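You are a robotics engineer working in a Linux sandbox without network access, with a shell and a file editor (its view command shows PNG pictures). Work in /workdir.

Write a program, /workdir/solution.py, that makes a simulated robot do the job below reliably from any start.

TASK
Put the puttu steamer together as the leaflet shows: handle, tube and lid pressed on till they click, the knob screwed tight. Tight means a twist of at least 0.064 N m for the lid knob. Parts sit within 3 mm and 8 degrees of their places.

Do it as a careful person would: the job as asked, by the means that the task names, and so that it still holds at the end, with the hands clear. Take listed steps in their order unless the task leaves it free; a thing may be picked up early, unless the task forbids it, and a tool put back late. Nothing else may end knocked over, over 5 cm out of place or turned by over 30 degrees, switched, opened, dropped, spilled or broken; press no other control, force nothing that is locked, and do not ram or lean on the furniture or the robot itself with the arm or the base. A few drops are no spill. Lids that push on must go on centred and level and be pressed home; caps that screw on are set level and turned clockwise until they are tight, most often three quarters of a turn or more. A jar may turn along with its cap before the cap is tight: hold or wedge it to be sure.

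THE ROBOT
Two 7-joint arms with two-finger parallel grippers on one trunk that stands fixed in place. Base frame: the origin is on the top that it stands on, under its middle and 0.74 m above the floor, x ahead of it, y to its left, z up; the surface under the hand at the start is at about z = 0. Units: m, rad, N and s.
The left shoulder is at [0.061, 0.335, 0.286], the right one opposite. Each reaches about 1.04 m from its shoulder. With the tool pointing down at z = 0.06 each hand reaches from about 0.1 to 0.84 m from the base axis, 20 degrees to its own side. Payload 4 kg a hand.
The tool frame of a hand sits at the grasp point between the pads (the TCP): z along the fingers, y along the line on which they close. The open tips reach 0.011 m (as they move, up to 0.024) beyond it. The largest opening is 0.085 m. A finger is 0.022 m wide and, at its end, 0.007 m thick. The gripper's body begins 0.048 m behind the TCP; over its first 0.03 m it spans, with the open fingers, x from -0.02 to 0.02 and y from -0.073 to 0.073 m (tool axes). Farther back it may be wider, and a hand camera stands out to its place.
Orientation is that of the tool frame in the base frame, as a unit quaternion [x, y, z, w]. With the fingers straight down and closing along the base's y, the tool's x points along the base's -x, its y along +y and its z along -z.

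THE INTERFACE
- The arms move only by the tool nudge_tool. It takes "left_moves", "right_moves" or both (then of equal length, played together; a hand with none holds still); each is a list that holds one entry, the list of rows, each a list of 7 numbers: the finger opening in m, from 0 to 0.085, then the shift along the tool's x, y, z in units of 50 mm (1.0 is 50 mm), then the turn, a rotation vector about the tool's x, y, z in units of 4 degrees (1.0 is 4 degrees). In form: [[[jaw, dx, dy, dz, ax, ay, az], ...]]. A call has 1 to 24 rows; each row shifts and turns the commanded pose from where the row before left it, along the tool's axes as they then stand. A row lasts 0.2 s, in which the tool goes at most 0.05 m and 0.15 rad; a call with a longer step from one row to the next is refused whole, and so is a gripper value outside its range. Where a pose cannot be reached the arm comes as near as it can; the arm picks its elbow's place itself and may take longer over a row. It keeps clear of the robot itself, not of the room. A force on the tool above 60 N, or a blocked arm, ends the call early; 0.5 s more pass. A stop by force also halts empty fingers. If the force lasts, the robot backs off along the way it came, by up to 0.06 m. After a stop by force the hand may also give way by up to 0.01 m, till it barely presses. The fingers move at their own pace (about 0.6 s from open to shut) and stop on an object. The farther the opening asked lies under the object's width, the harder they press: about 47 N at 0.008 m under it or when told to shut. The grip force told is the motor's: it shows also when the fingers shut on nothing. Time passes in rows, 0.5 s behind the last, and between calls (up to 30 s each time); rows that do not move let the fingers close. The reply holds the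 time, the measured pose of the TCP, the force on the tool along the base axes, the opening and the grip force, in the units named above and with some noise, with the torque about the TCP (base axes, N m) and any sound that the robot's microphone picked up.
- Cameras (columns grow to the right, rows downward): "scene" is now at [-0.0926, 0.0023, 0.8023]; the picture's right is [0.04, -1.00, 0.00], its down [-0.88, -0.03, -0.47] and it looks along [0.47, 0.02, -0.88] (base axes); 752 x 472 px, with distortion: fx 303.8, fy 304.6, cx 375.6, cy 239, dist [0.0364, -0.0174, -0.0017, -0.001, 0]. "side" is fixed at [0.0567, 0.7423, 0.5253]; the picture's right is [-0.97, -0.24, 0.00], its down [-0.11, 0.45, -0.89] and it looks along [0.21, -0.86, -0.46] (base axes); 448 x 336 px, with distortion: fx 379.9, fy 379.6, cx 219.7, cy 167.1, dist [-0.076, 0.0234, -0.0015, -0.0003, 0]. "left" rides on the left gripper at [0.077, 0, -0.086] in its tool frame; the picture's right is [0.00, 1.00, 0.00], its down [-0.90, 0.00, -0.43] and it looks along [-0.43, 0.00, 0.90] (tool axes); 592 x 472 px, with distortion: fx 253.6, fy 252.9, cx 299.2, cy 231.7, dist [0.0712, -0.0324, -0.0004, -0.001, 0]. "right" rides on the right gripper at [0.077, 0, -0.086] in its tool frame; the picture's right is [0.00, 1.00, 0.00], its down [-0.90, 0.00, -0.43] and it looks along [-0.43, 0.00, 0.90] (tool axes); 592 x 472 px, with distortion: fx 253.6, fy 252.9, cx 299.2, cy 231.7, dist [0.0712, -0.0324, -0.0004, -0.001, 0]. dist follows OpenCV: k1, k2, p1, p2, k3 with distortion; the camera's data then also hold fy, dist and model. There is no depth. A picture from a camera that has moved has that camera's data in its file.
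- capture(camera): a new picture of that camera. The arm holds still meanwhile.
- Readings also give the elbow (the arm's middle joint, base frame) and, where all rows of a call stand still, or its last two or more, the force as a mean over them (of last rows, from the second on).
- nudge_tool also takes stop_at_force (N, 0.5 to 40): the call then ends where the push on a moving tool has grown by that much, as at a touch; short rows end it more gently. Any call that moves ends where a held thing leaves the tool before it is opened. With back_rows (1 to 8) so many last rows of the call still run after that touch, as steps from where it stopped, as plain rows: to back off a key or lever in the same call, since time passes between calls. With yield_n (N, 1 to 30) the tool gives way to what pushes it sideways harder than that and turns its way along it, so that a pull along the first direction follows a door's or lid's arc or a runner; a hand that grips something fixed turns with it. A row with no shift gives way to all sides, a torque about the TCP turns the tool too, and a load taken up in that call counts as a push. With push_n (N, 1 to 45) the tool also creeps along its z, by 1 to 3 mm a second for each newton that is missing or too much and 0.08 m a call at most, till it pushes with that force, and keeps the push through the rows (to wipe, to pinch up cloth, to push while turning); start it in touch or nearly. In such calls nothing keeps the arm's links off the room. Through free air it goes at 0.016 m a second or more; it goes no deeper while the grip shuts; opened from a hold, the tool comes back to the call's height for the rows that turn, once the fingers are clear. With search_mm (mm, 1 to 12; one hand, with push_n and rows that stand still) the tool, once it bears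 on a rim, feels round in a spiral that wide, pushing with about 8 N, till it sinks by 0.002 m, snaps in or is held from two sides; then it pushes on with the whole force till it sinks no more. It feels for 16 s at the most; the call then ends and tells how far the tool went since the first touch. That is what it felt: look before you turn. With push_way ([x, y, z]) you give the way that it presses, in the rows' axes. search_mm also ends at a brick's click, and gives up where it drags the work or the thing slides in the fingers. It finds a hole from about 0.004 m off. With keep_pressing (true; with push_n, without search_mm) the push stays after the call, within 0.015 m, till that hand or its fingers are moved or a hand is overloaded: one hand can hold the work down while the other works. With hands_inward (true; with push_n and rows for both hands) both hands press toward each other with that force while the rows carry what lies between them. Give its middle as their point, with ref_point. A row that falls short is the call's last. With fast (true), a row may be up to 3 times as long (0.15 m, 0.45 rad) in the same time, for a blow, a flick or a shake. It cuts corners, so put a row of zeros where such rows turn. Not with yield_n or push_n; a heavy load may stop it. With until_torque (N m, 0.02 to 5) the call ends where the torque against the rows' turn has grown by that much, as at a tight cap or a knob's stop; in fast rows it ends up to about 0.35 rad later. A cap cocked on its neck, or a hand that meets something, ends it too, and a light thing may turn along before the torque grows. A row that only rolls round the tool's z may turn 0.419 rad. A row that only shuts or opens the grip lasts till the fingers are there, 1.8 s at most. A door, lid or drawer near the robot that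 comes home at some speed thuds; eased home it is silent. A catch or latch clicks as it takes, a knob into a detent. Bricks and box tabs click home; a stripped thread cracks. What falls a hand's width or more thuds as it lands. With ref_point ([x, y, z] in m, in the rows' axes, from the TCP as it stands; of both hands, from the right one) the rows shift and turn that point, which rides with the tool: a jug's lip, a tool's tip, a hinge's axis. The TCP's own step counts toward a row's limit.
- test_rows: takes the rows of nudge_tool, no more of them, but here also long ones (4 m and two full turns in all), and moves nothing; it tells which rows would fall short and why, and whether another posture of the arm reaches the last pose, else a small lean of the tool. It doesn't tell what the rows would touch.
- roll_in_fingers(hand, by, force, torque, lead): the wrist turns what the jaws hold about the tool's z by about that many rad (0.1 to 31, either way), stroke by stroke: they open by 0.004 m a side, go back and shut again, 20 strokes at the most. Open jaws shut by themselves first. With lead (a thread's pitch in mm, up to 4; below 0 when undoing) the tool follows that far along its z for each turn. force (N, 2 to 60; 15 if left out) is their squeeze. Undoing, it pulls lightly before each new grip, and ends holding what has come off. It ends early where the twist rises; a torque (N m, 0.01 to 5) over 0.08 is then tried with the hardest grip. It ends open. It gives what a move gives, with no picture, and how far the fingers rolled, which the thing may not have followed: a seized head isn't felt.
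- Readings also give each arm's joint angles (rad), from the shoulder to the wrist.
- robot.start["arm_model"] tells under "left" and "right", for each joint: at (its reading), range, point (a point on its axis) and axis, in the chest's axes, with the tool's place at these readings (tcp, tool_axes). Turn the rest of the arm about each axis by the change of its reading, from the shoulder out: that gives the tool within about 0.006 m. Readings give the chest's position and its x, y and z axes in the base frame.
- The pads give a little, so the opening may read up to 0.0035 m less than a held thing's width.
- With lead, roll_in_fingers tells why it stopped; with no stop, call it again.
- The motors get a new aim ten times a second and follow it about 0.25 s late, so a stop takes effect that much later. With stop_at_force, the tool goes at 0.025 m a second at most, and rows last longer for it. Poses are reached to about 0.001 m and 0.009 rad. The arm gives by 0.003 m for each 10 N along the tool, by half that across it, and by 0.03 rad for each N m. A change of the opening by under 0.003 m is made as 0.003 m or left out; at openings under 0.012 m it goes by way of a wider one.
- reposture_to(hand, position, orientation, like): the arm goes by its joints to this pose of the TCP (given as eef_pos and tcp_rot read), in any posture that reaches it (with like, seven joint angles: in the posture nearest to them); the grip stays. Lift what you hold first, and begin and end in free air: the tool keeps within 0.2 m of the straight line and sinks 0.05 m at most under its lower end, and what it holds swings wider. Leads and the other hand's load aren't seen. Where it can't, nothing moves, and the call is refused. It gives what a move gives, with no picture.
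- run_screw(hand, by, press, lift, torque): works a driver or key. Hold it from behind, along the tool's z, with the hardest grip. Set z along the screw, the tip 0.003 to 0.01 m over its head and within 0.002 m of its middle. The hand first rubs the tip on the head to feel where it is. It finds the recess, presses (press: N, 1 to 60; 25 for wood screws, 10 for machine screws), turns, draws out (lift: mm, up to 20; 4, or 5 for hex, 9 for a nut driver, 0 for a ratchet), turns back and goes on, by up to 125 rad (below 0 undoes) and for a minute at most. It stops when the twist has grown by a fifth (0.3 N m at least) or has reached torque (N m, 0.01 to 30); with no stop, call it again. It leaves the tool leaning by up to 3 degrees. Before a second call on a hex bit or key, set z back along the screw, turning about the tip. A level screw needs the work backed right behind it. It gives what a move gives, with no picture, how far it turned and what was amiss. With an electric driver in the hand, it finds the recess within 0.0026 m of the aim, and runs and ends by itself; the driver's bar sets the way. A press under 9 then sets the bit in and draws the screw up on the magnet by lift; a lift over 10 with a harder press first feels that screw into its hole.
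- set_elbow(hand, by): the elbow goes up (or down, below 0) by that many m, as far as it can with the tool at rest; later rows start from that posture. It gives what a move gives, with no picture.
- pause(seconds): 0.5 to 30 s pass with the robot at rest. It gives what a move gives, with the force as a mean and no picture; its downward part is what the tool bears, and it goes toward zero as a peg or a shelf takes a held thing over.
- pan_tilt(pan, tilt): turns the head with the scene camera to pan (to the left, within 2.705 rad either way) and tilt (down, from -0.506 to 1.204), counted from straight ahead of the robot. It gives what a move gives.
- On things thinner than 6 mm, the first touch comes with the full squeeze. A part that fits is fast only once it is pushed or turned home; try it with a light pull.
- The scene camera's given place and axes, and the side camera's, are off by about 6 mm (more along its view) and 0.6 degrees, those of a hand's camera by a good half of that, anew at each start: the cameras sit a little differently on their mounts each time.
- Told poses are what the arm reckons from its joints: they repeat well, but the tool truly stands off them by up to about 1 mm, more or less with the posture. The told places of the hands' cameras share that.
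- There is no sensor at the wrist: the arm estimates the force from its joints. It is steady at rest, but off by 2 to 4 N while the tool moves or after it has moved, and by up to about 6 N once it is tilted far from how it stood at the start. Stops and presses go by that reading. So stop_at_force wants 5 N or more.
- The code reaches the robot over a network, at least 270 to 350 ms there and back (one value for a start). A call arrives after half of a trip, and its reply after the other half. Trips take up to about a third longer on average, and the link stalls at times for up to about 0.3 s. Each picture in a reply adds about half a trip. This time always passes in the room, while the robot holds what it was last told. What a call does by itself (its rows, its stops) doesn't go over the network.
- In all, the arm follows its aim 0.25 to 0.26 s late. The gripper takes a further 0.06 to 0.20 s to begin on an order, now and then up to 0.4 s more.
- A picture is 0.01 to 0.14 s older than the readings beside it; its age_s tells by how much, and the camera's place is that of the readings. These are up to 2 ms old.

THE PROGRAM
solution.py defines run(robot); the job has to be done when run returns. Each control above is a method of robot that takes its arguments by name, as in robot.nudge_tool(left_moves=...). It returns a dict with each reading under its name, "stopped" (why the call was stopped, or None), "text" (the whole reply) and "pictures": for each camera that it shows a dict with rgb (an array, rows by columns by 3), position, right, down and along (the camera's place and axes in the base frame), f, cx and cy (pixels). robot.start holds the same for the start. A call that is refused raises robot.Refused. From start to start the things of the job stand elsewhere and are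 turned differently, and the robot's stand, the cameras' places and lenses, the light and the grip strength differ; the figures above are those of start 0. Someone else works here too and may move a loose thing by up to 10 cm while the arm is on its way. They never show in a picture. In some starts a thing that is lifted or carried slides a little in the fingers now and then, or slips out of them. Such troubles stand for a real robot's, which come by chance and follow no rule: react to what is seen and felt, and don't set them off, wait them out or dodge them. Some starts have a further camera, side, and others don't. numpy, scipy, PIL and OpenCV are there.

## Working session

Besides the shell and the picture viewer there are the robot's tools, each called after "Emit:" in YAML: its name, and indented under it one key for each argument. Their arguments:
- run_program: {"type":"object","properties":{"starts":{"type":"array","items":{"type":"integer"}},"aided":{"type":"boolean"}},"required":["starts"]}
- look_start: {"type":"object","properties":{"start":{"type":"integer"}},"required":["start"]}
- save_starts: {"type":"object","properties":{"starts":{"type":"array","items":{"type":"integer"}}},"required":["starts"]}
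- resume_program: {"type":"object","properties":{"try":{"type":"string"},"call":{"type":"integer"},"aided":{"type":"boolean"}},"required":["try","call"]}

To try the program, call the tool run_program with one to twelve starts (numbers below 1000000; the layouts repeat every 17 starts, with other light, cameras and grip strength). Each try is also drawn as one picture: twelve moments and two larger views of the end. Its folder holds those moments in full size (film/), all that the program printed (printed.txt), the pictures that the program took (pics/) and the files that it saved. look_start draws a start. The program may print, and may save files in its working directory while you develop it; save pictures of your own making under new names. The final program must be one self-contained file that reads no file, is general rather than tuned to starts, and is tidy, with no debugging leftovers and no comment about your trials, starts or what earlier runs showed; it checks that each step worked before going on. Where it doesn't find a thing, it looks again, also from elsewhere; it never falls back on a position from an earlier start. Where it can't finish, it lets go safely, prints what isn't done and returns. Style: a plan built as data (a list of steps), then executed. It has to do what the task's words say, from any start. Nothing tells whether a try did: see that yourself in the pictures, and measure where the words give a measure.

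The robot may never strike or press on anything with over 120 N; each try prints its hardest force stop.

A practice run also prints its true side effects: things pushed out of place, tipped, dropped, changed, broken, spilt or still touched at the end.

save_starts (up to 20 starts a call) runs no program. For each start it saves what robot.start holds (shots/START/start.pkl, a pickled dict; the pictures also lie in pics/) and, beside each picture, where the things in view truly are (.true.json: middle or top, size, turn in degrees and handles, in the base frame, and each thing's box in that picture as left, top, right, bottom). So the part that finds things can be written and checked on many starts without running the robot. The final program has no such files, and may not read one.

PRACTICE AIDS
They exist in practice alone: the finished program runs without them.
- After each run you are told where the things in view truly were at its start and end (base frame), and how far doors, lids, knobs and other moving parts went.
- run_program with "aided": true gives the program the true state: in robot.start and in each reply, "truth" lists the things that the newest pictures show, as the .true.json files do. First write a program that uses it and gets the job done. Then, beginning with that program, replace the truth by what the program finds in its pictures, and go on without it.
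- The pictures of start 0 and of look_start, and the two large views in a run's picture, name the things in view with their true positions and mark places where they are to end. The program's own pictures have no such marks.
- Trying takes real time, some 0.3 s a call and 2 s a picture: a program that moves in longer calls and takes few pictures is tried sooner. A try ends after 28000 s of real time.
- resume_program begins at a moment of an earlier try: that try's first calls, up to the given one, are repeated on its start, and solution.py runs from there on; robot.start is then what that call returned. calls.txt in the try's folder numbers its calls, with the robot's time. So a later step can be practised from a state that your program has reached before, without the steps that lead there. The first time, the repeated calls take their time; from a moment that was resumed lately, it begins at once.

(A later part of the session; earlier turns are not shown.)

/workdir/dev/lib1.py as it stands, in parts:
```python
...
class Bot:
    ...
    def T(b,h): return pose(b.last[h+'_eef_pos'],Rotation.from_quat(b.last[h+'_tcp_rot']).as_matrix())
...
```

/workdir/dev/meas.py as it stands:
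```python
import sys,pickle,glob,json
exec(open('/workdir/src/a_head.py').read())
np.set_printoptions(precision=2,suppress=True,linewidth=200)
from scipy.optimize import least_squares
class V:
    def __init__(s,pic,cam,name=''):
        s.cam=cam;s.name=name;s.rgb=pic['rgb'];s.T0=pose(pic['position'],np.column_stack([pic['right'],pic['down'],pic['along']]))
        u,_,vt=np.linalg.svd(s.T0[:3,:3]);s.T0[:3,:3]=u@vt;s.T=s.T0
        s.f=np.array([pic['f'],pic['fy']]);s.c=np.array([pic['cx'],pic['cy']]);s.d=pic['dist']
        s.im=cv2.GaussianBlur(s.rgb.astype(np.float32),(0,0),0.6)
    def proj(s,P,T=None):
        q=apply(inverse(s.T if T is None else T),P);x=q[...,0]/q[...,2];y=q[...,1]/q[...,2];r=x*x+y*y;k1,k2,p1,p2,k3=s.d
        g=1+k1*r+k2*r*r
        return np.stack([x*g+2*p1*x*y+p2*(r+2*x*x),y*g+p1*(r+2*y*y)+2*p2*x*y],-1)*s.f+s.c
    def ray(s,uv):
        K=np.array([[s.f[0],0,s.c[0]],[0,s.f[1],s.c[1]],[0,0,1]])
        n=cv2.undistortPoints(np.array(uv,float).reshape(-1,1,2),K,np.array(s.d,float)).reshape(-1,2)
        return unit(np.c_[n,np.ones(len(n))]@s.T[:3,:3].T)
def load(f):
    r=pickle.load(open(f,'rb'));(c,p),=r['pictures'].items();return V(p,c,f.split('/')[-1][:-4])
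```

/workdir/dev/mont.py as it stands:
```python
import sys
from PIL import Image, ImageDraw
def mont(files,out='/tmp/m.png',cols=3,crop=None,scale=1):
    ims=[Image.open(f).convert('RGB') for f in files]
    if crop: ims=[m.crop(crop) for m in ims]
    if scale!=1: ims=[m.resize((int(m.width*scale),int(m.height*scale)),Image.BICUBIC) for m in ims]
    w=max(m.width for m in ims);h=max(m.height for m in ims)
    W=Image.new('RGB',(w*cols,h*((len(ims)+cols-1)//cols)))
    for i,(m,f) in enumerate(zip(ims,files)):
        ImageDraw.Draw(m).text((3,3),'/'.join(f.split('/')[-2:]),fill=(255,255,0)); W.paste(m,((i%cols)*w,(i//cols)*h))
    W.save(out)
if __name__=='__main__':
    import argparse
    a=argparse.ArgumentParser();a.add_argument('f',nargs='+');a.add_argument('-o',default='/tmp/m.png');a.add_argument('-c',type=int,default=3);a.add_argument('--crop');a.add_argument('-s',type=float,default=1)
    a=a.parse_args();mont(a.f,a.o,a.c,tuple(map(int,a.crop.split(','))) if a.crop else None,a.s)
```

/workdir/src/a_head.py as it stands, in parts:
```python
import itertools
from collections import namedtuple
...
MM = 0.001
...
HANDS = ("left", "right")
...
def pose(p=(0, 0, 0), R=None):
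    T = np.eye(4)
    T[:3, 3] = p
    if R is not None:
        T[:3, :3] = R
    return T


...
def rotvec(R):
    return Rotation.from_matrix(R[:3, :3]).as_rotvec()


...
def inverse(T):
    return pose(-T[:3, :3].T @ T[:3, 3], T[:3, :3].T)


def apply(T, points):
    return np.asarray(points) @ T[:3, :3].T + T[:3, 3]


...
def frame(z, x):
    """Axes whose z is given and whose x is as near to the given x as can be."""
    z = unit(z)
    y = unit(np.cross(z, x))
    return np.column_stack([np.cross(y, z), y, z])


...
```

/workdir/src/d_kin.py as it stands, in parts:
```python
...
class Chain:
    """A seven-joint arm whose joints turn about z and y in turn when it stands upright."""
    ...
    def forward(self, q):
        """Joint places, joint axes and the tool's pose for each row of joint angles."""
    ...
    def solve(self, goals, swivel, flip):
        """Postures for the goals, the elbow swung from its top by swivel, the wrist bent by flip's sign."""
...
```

View /tmp/m.png

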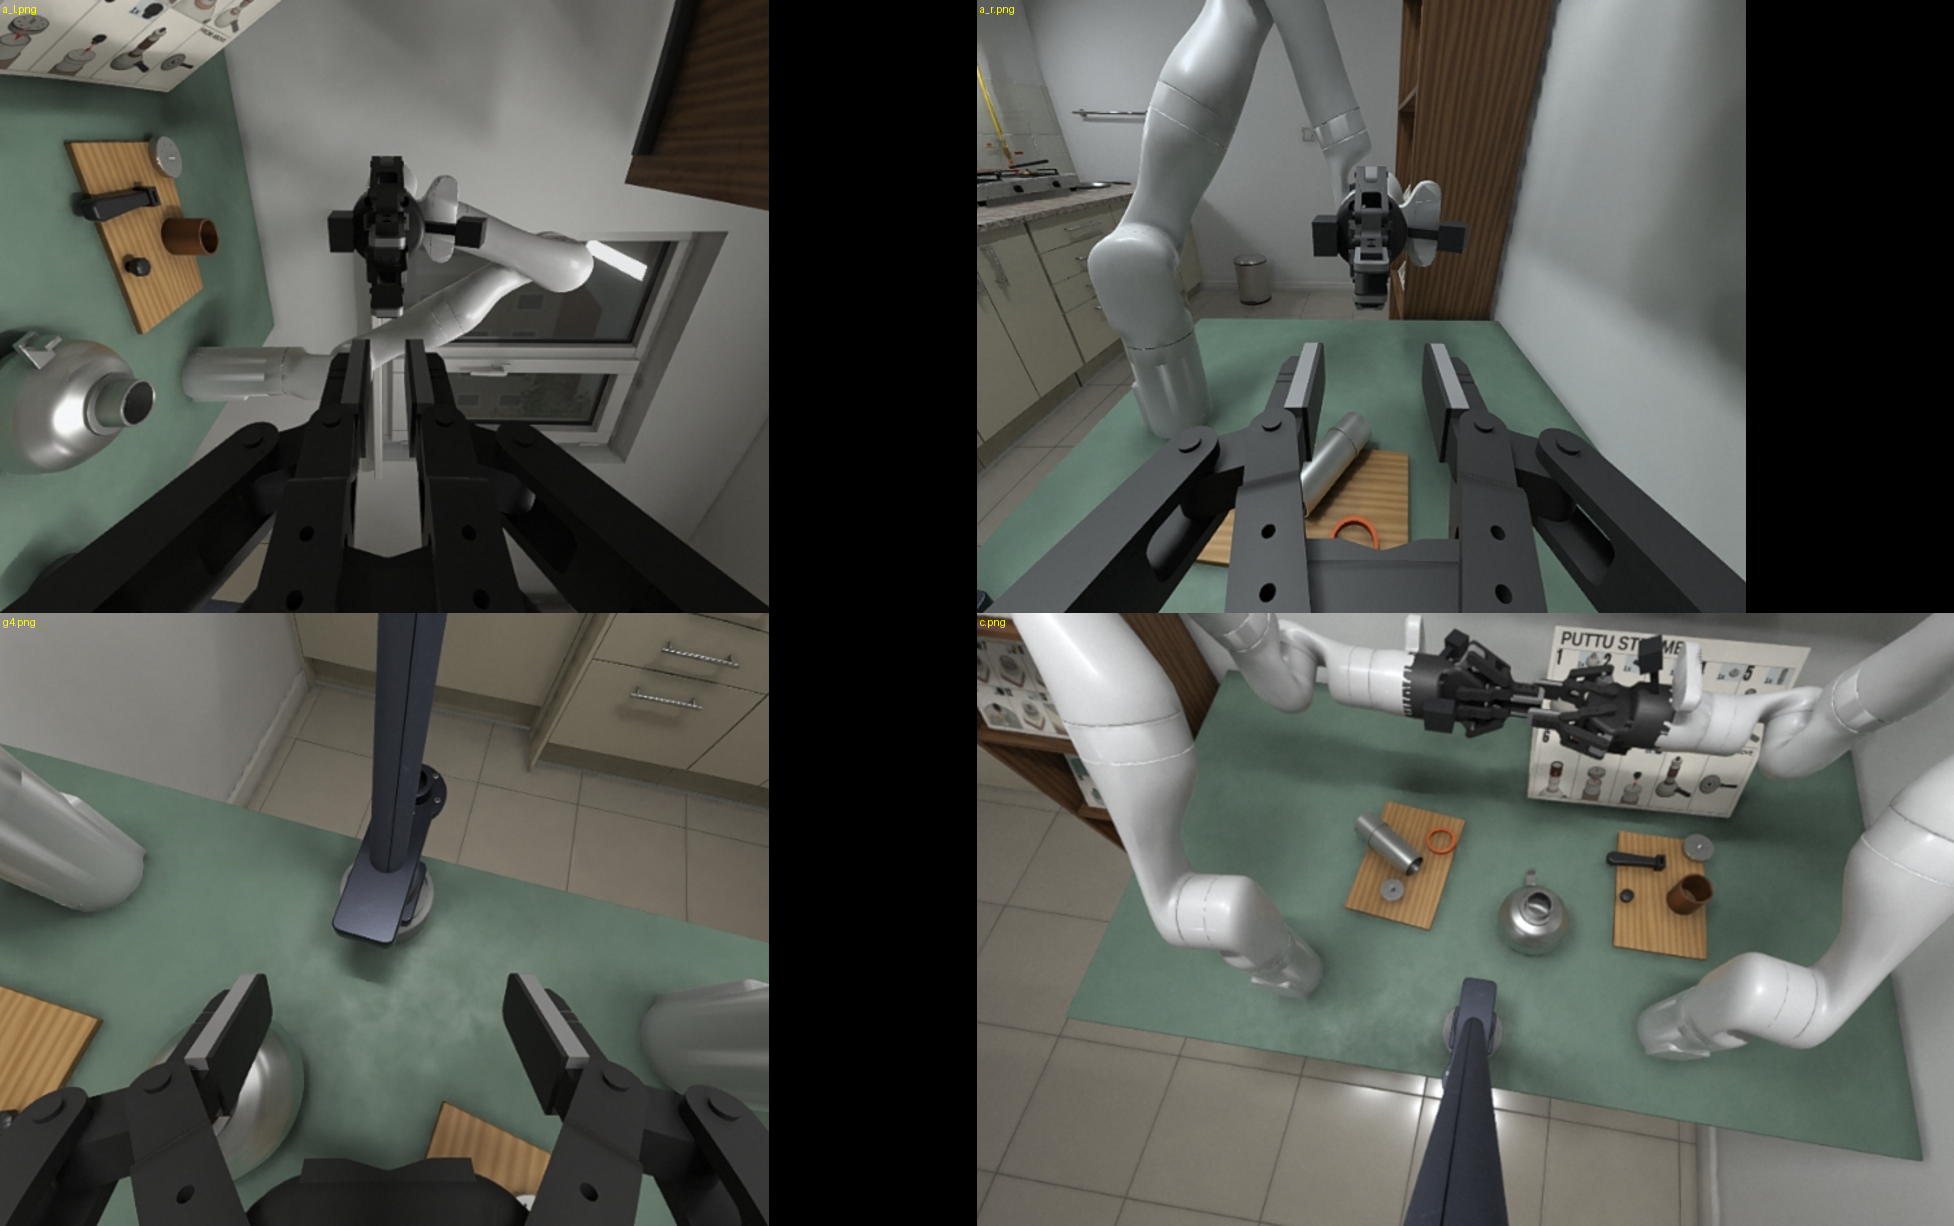

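```bash
cd /workdir/runs; python ../dev/mont.py 023*/s[0-3].png -c 2
```

```text
(no output)
```

View /tmp/m.png

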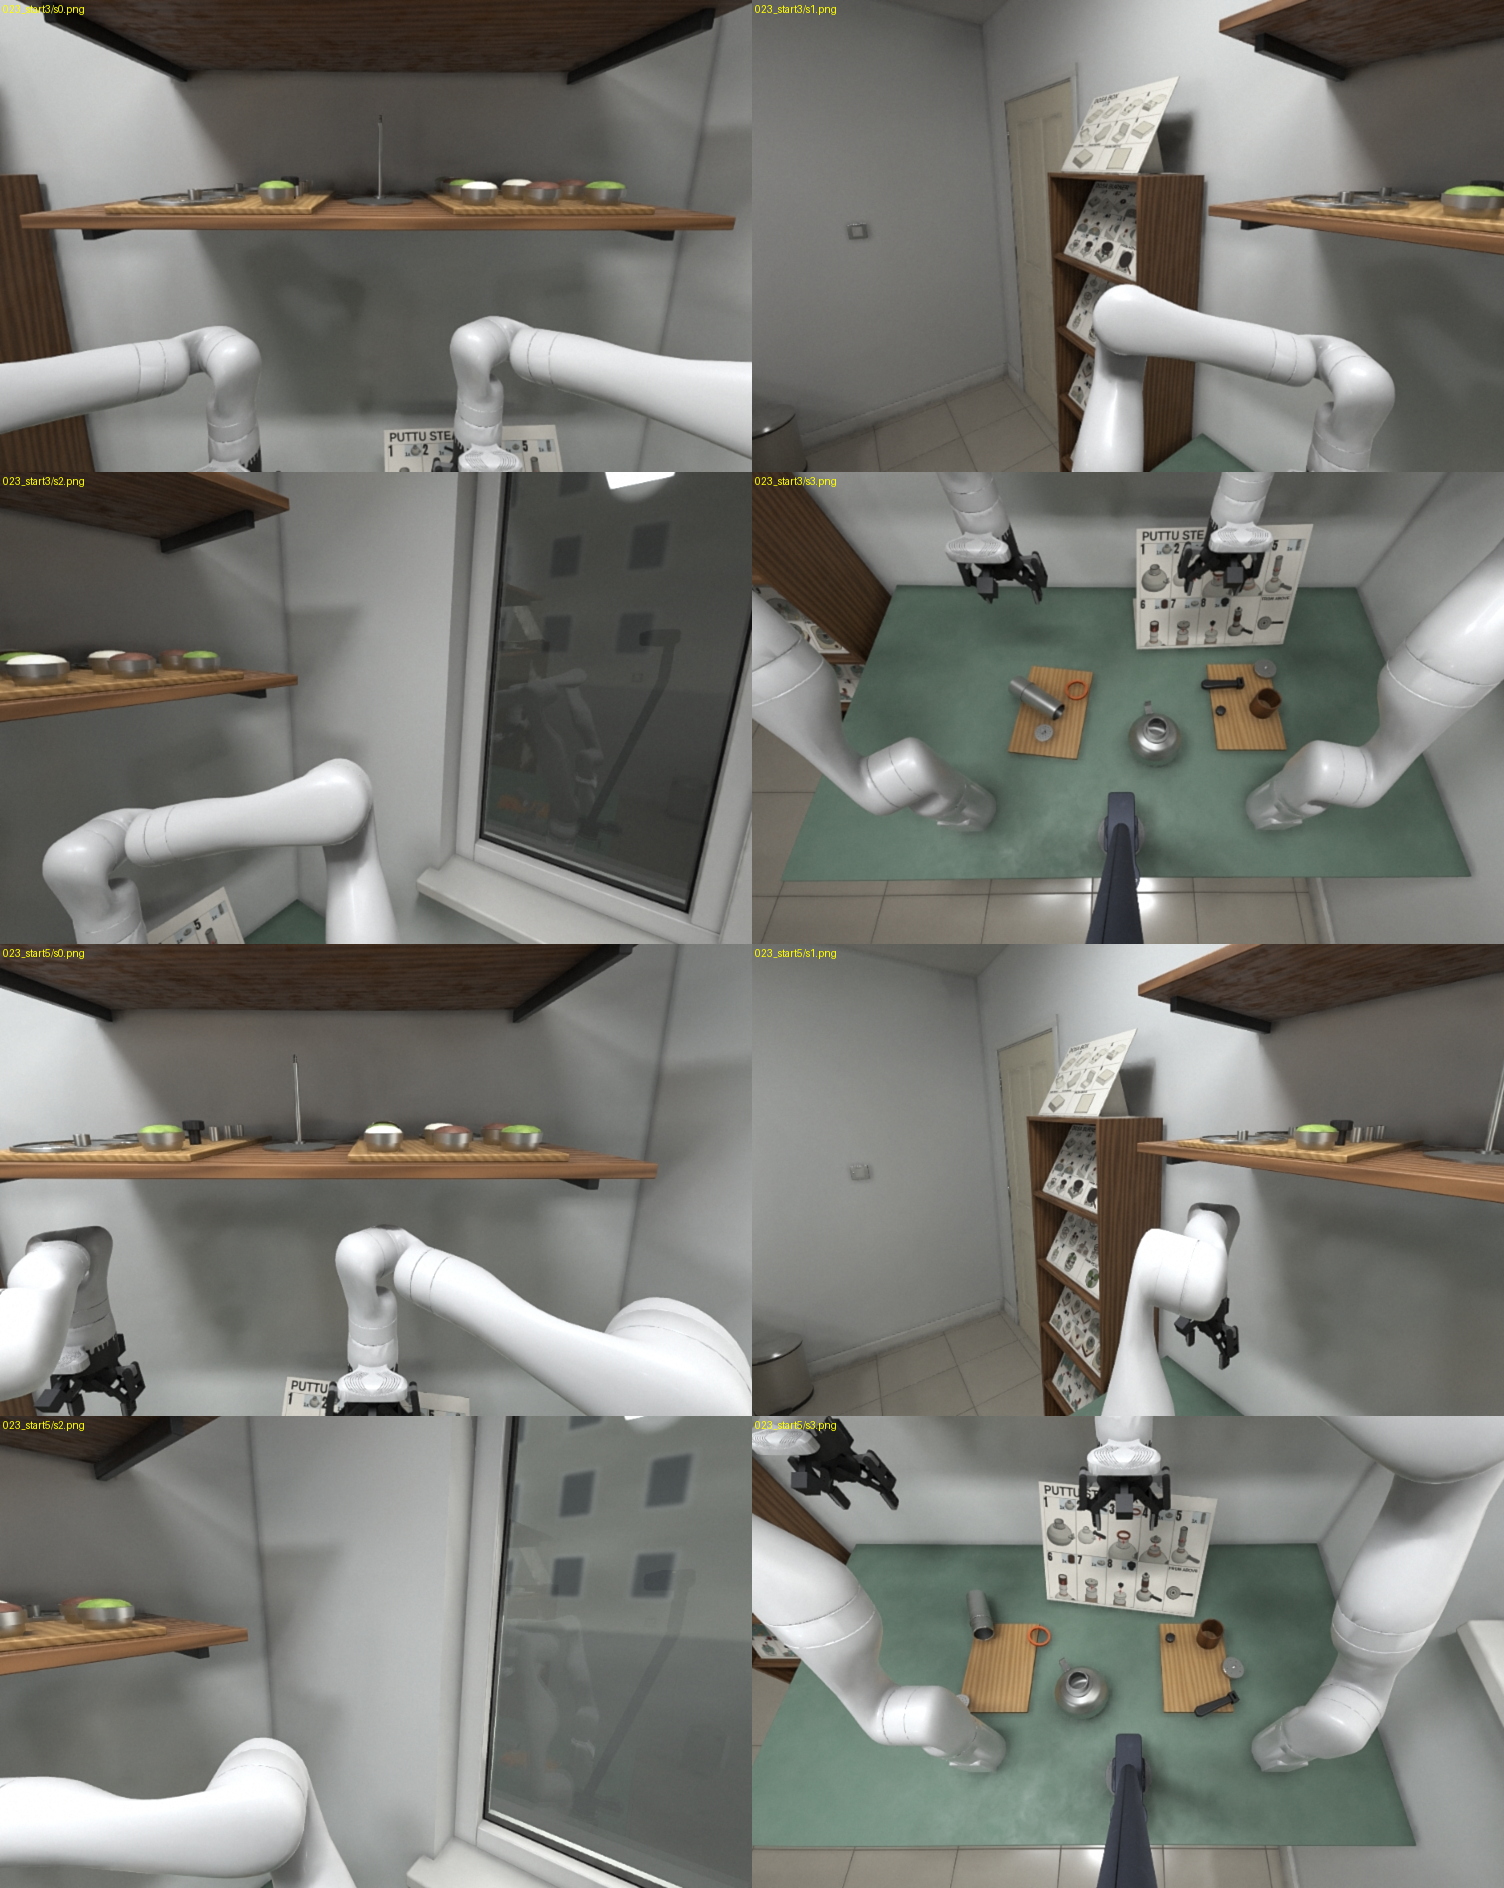

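```bash
cd /workdir; cat > /tmp/a.py <<'EOF'
exec(open('/workdir/dev/meas.py').read())
L=lambda s,k:load(f'runs/023_start{s}/s{k}.pkl')
def onz(v,uv,ax,val):
    r=v.ray(uv)[0];o=v.T[:3,3];return o+r*(val-o[ax])/r[ax]
a=L(3,3);b=L(5,3)
c3=onz(a,(1358-752,588-472),2,0);c5=onz(b,(1316-752,1544-1416),2,0);print('corners',c3,c5,onz(a,(897-752,587-472),2,0),onz(a,(1469-752,875-472),2,0))
def tri(vs):
    A=0;B=0
    for v,uv,off in vs:
        r=v.ray(uv)[0];M=np.eye(3)-np.outer(r,r);A=A+M;B=B+M@(v.T[:3,3]-off)
    return np.linalg.solve(A,B)
print('shelf front right bottom rel corner',tri([(L(3,0),(734,226),c3),(L(5,0),(656,1177-944),c5),(L(3,2),(297,685-472),c3),(L(5,2),(247,1641-1416),c5)]))
print('shelf front left bottom',tri([(L(3,0),(23,225),c3),(L(3,1),(1210-752,214),c3),(L(5,1),(1138-752,1151-944),c5)]))
print('sill corner',tri([(L(3,2),(417,881-472),c3),(L(5,2),(408,1868-1416),c5),(b,(1457-752,1624-1416),c5)]))
print('bracket', onz(L(3,0),(672,238),0,c3[0]+0.02),onz(L(3,0),(85,238),0,c3[0]+0.02))
print('wall corner', onz(L(3,2),(290,500-472+100),0,c3[0]+0.01),onz(L(3,2),(297,898-472),2,0))
print('bookcase',onz(L(3,1),(1203-752,176),0,c3[0]),onz(L(3,0),(38,175),0,c3[0]))
print(L(3,0).T[:3,3],L(3,1).T[:3,3],L(3,3).T[:3,3])
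EOF
python /tmp/a.py
```

```text
corners [ 0.74 -0.72  0.  ] [ 0.7  -0.59  0.  ] [0.74 0.72 0.  ] [-0.07 -0.71  0.  ]
shelf front right bottom rel corner [-0.34  0.24  0.8 ]
shelf front left bottom [-0.39  1.14  0.81]
sill corner [-0.43 -0.06  0.24]
bracket [ 0.76 -0.71  0.71] [0.76 0.69 0.71]
wall corner [ 0.75 -0.75  0.99] [ 0.77 -0.74  0.  ]
bookcase [0.74 0.76 0.86] [0.74 0.75 0.86]
[-0.06 -0.    0.88] [-0.1   0.08  0.88] [-0.09 -0.    0.8 ]
```

```bash
cd /workdir
cat > src/e_hand.py <<'EOF'


# ---------------------------------------------------------------- the robot's bulk, as balls (x, y, z, radius)

WIDEST = 0.085
LENS = pose((0.077, 0, -0.086), frame((-0.43, 0, 0.90), Y))


def beads(a, b, count):
    return np.linspace(a, b, count, dtype=float)


def fingertip(opening):
    """How far the fingertips reach beyond the TCP at this opening."""
    return np.sqrt(0.0571 ** 2 - (opening / 2 - 0.005) ** 2) - 0.032


@functools.cache
def hand_balls(opening):
    """The gripper with its camera and the wrist's last link, in the tool's axes."""
    s, tip = opening / 2 / MM, fingertip(opening) / MM
    swung = np.arctan2(44 - 11 + tip - 1, s - 5) - np.arctan2(43, 37.5)
    knee = (30.6 + 31.7 * np.cos(swung - 0.12), -83 + 31.7 * np.sin(swung - 0.12))
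    finger = [[(x, s + y, tip, 0) for x in (-11, -5.5, 0, 5.5, 11) for y in (0, 7)]]
    for x in (-7.5, 0, 7.5):
        finger.append(beads((x, s + 3.5, tip - 3.5, 3.5), (x, s + 3.5, tip - 33, 3.5), 6))
    for side in (-1, 1):
        finger += [beads((2 * side, s + 7, tip - 21, 6), (5 * side, s + 15, tip - 44, 9), 3),
                   beads((13 * side, s + 8, tip - 45, 7), (13 * side, 13, -72, 7), 5),
                   beads((7 * side, s + 25, tip - 51, 8), (7 * side, *knee, 9), 5)]
    finger = np.vstack(finger)
    body = [[(0, y, -80, 23) for y in (-22, 0, 22)], beads((0, 0, -108, 41), (0, 0, -255, 42), 6),
            [(-48, y, z, 17) for y in (-8, 8) for z in (-86, -104)], beads((40, 0, -102, 9), (65, 0, -102, 9), 3),
            beads((80, 0, -93, 19), (86, 0, -105, 19), 2), [(52, y, -146, 21) for y in (-28, 0, 28)]]
    return np.vstack([finger, finger * (1, -1, 1, 1), *body]) * MM


def arm_balls(joints):
    """The upper arm and the forearm, from the joints' places of each posture."""
    shoulder, elbow, wrist = joints[:, 1, None], joints[:, 3, None], joints[:, 5, None]
    centres = np.concatenate([shoulder + np.linspace(0.2, 1, 7)[:, None] * (elbow - shoulder),
                              elbow + np.linspace(1 / 6, 1, 6)[:, None] * (wrist - elbow)], 1)
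    radii = np.array([66, 66, 62, 62, 62, 66, 68, 62, 55, 48, 46, 54, 58]) * MM
    return np.concatenate([centres, np.broadcast_to(radii[:, None], (len(joints), len(radii), 1))], 2)


def carried(tools, balls):
    """Balls given in the tool's axes, for each of the tool's poses."""
    centres = balls[:, :3] @ tools[:, :3, :3].transpose(0, 2, 1) + tools[:, None, :3, 3]
    return np.concatenate([centres, np.broadcast_to(balls[:, 3:], (len(tools), len(balls), 1))], 2)


def foot_balls(chain):
    return beads((*chain.shoulder[:2], 0.03, 0.056), (*chain.shoulder, 0.066), 7)


MAST = np.vstack([[(0, 0, 0.03, 0.06), (0.035, 0, 0.12, 0.045), (-0.08, 0, 0.82, 0.11)],
                  beads((-0.01, 0, 0.1, 0.045), (-0.06, 0, 0.75, 0.045), 14)])
EOF
sed -i 's/^import itertools/import functools\nimport itertools/' src/a_head.py
cat > /tmp/a.py <<'EOF'
exec(open('/workdir/dev/meas.py').read())
for f in 'd_kin','e_hand': exec(open(f'/workdir/src/{f}.py').read())
from PIL import Image
am=pickle.load(open('/workdir/shots/3/start.pkl','rb'))['arm_model'];C={h:Chain(am[h],pose((0,0,0.2858))) for h in HANDS}
out=[]
for f,crop in (('a_l',(200,80,420,256)),('a_r',(200,80,420,256)),('c',(200,0,620,336)),('g4',None),('a_r',None),('a_l',None)):
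    fn=f'runs/022_start3/{f}.pkl';v=load(fn);st=pickle.load(open(fn,'rb'))['state'];B=[MAST]
    for h in HANDS:
        j,_,T=C[h].forward(np.array([st[h+'_joint angles']]));B+=[arm_balls(j)[0],carried(T,hand_balls(st[h+'_gripper_width']))[0],foot_balls(C[h])]
    B=np.vstack(B);q=apply(inverse(v.T),B[:,:3]);ok=(q[:,2]>B[:,3]+0.01)&(np.hypot(q[:,0],q[:,1])<1.8*q[:,2]);uv=v.proj(B[ok,:3]);r=B[ok,3]/np.linalg.norm(q[ok],axis=1)*v.f[0]*(np.linalg.norm(q[ok],axis=1)/q[ok,2])**1.2
    l,t,rr,bb=crop or (0,0,592,472);k=650/(rr-l);im=cv2.resize(v.rgb[t:bb,l:rr],(650,520),interpolation=cv2.INTER_CUBIC);im=(255*(im/255)**0.6).astype(np.uint8)
    m=np.zeros(im.shape[:2],np.uint8)
    for u,a in zip(uv,r): cv2.circle(m,tuple(np.round((u-(l,t)+0.5)*k).astype(int)),int(a*k+1),1,-1)
    cv2.drawContours(im,cv2.findContours(m,cv2.RETR_LIST,cv2.CHAIN_APPROX_NONE)[0],-1,(255,0,0),1);out.append(im)
Image.fromarray(np.vstack([np.hstack(out[i:i+3]) for i in (0,3)])).save('/tmp/m.png')
EOF
python /tmp/a.py
```

```text
(no output)
```

View /tmp/m.png

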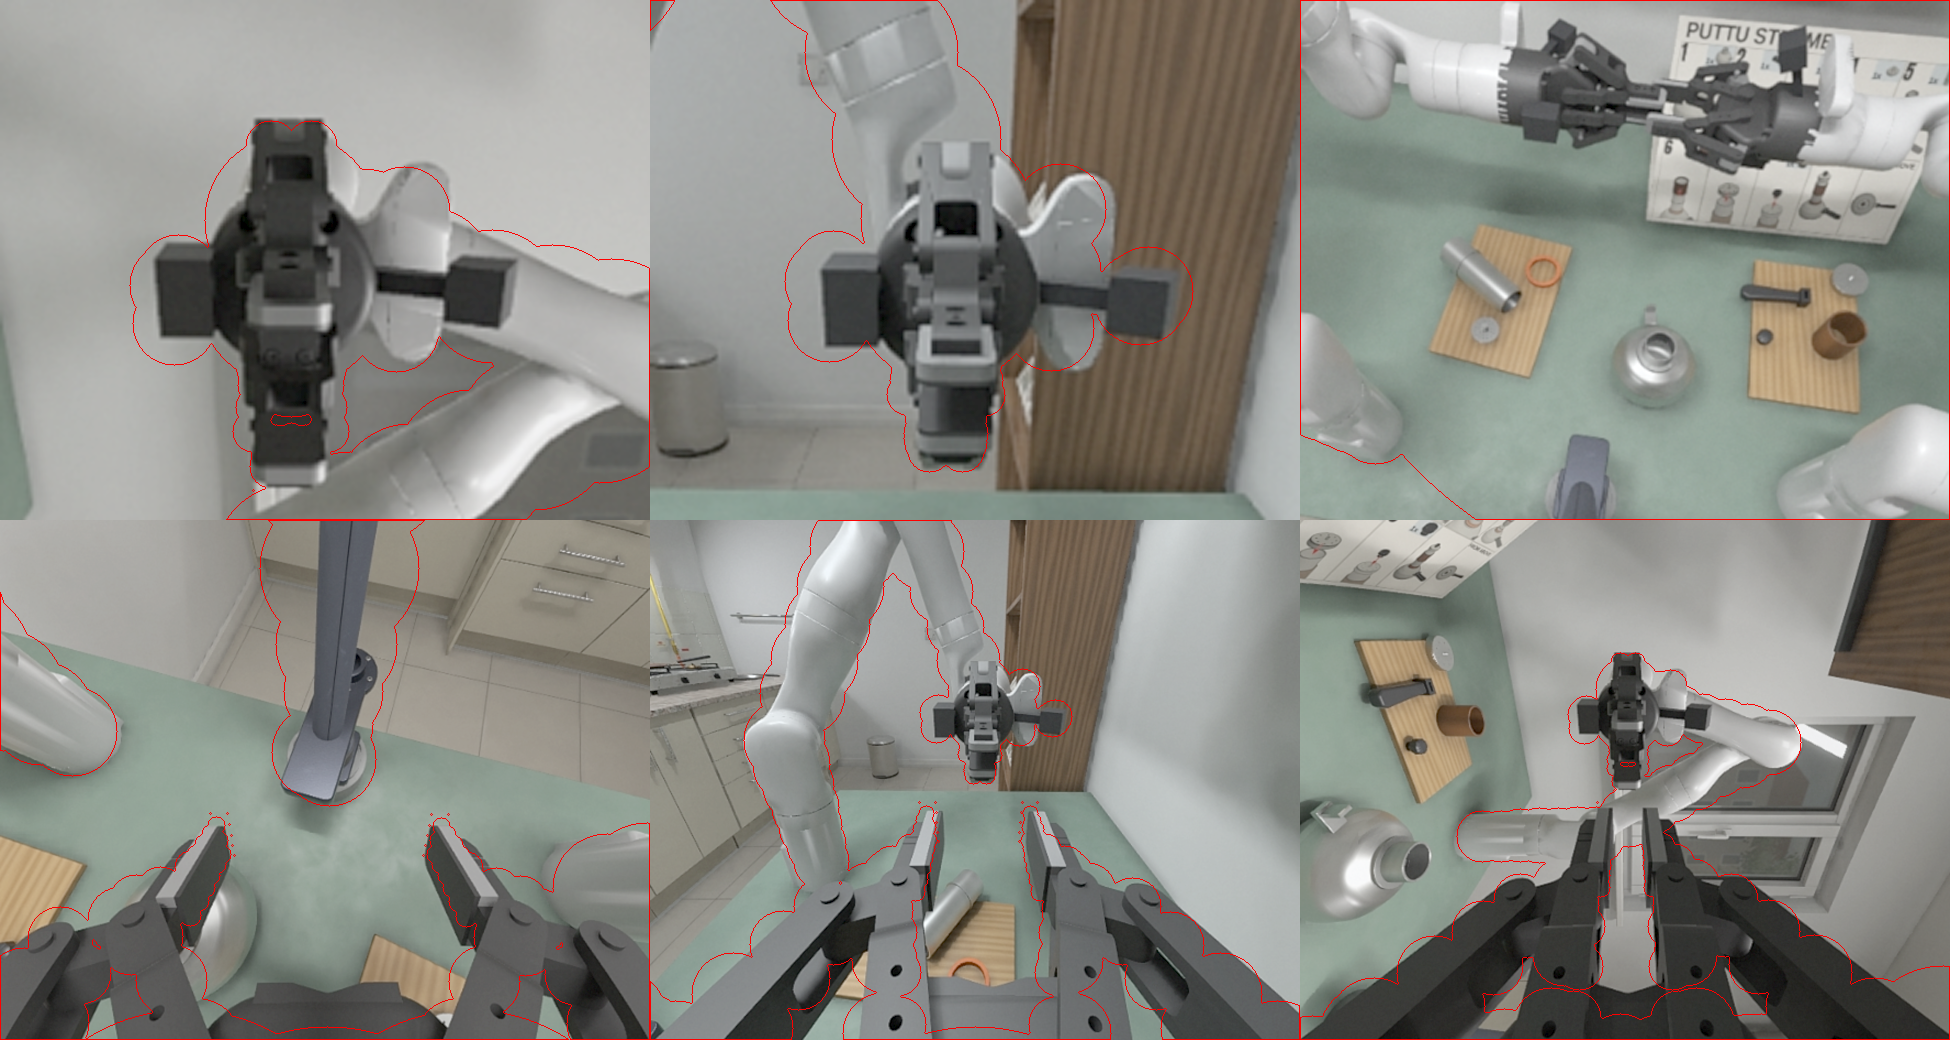

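```bash
cd /workdir; cat > /tmp/a.py <<'EOF'
exec(open('/workdir/dev/meas.py').read())
for f in 'd_kin','e_hand': exec(open(f'/workdir/src/{f}.py').read())
from PIL import Image
ims=[]
for k in range(17):
    s=pickle.load(open(f'/workdir/shots/{k}/start.pkl','rb'))
    for h in HANDS:
        v=V(s['pictures'][h],h);T=pose(s[h+'_eef_pos'],Rotation.from_quat(s[h+'_tcp_rot']).as_matrix());M=inverse(T)@v.T
        if k<3: print(M[:3,3]*1e3,M[:3,2],v.f,v.c,v.d)
        P=np.array([(x,s_*(42.6+y),z) for s_ in (-1,1) for x in (-11,11) for y in (0,7) for z in (11,-26.5)])*MM
        uv=v.proj(apply(T,P));c=uv.mean(0)
        im=cv2.warpAffine(v.rgb,np.array([[3,0,450-3*c[0]],[0,3,150-3*c[1]]]),(900,330),flags=cv2.INTER_CUBIC);ims.append(im)
im=(255*(np.median(ims,0)/255)**0.5).astype(np.uint8)
for u in uv: cv2.circle(im,tuple(np.round((u-c)*3+(450,150)).astype(int)),2,(255,0,0),-1)
Image.fromarray(cv2.resize(im,None,fx=1.8,fy=1.8)).save('/tmp/m.png')
EOF
python /tmp/a.py
```

```text
[ 78.2  -0.5 -86.8] [-0.43  0.    0.9 ] [253.6 252.9] [299.2 231.7] [ 0.07 -0.03 -0.   -0.    0.  ]
[ 77.23   0.   -86.15] [-0.43  0.    0.9 ] [253.6 252.9] [299.2 231.7] [ 0.07 -0.03 -0.   -0.    0.  ]
[ 78.13   0.2  -86.86] [-0.43 -0.    0.9 ] [253.6 252.9] [299.2 231.7] [ 0.07 -0.03 -0.   -0.    0.  ]
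[ 77.4    0.35 -86.  ] [-0.43 -0.    0.9 ] [253.6 252.9] [299.2 231.7] [ 0.07 -0.03 -0.   -0.    0.  ]
[ 77.5  -1.6 -86.9] [-0.43 -0.    0.9 ] [253.6 252.9] [299.2 231.7] [ 0.07 -0.03 -0.   -0.    0.  ]
[ 77.2  -0.1 -86.1] [-0.43 -0.    0.9 ] [253.6 252.9] [299.2 231.7] [ 0.07 -0.03 -0.   -0.    0.  ]
```

View /tmp/m.png

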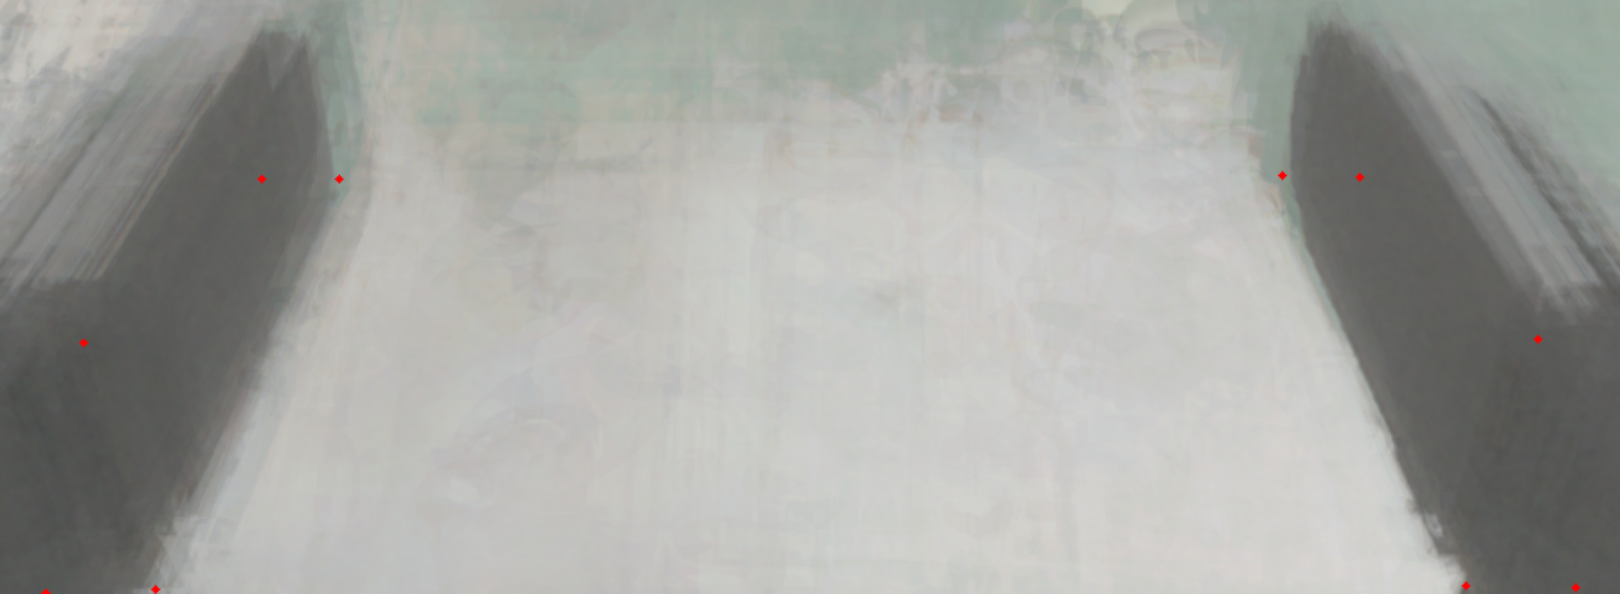

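```bash
cd /workdir; cat > /tmp/a.py <<'EOF'
exec(open('/workdir/dev/meas.py').read())
for f in sorted(glob.glob('runs/01[678]*/*.pkl')+glob.glob('runs/022*/*.pkl')):
    v=load(f);s=pickle.load(open(f,'rb'))['state'];h=v.cam
    if h not in HANDS: continue
    T=pose(s[h+'_eef_pos'],Rotation.from_quat(s[h+'_tcp_rot']).as_matrix());M=inverse(T)@v.T
    print(f[5:],h,M[:3,3]*1e3,rotvec(M)*1e3)
p=pickle.load(open(f,'rb'))['pictures'][h];print({k:v for k,v in p.items() if k!='rgb'},s[h+'_tcp_rot'],s[h+'_eef_pos'])
EOF
python /tmp/a.py
```

```text
016_start0/disc.pkl left [ 75.07  -0.   -85.96] [-347.47 -347.34 1543.1 ]
016_start0/disc_on.pkl left [ 75.52   0.27 -85.67] [-348.99 -348.39 1542.  ]
016_start0/disc_over.pkl left [ 75.05  -0.08 -86.57] [-347.52 -345.46 1541.52]
016_start0/tube_held.pkl left [ 75.66  -0.03 -87.14] [-346.43 -348.16 1543.77]
016_start0/tube_open.pkl left [ 75.56  -0.41 -87.95] [-350.2  -347.23 1543.97]
016_start0/tube_over.pkl left [ 76.03  -1.29 -85.89] [-347.8  -347.22 1543.98]
017_start0/home.pkl left [ 75.92  -1.16 -85.59] [-349.62 -347.77 1543.95]
017_start0/in.pkl left [ 75.92  -1.16 -85.91] [-348.29 -348.59 1543.92]
017_start0/near.pkl left [ 75.67  -1.17 -85.79] [-349.71 -346.16 1543.58]
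018_start0/lid_in.pkl right [ 76.7    0.14 -86.  ] [-348.42 -348.57 1542.03]
018_start0/lid_on.pkl right [ 77.08  -0.14 -85.51] [-351.89 -349.76 1541.73]
018_start0/lid_over.pkl right [ 76.88  -0.32 -86.11] [-350.98 -348.32 1542.96]
018_start0/sl_in.pkl right [ 77.04  -0.22 -85.98] [-349.53 -347.61 1541.15]
018_start0/sl_on.pkl right [ 77.18  -0.52 -85.46] [-351.57 -349.29 1540.85]
018_start0/sl_over.pkl right [ 76.64   0.2  -86.18] [-349.09 -348.19 1544.14]
022_start3/a_l.pkl left [ 78.13   0.61 -87.63] [-345.4  -345.39 1543.74]
022_start3/a_r.pkl right [ 76.67   0.65 -86.15] [-346.96 -350.5  1540.46]
022_start3/g4.pkl left [ 76.15   0.24 -87.7 ] [-348.01 -350.76 1539.75]
{'position': array([0.14, 0.04, 0.36]), 'right': array([-0.29,  0.96,  0.  ]), 'down': array([ 0.89,  0.27, -0.36]), 'along': array([-0.34, -0.1 , -0.93]), 'f': 253.6, 'cx': 299.2, 'cy': 231.7, 'fy': 252.9, 'dist': array([ 0.07, -0.03, -0.  , -0.  ,  0.  ]), 'model': 'radial', 'age_s': 0.025} [-0.133, 0.909, -0.056, -0.391] [0.1329, 0.04, 0.2458]
```

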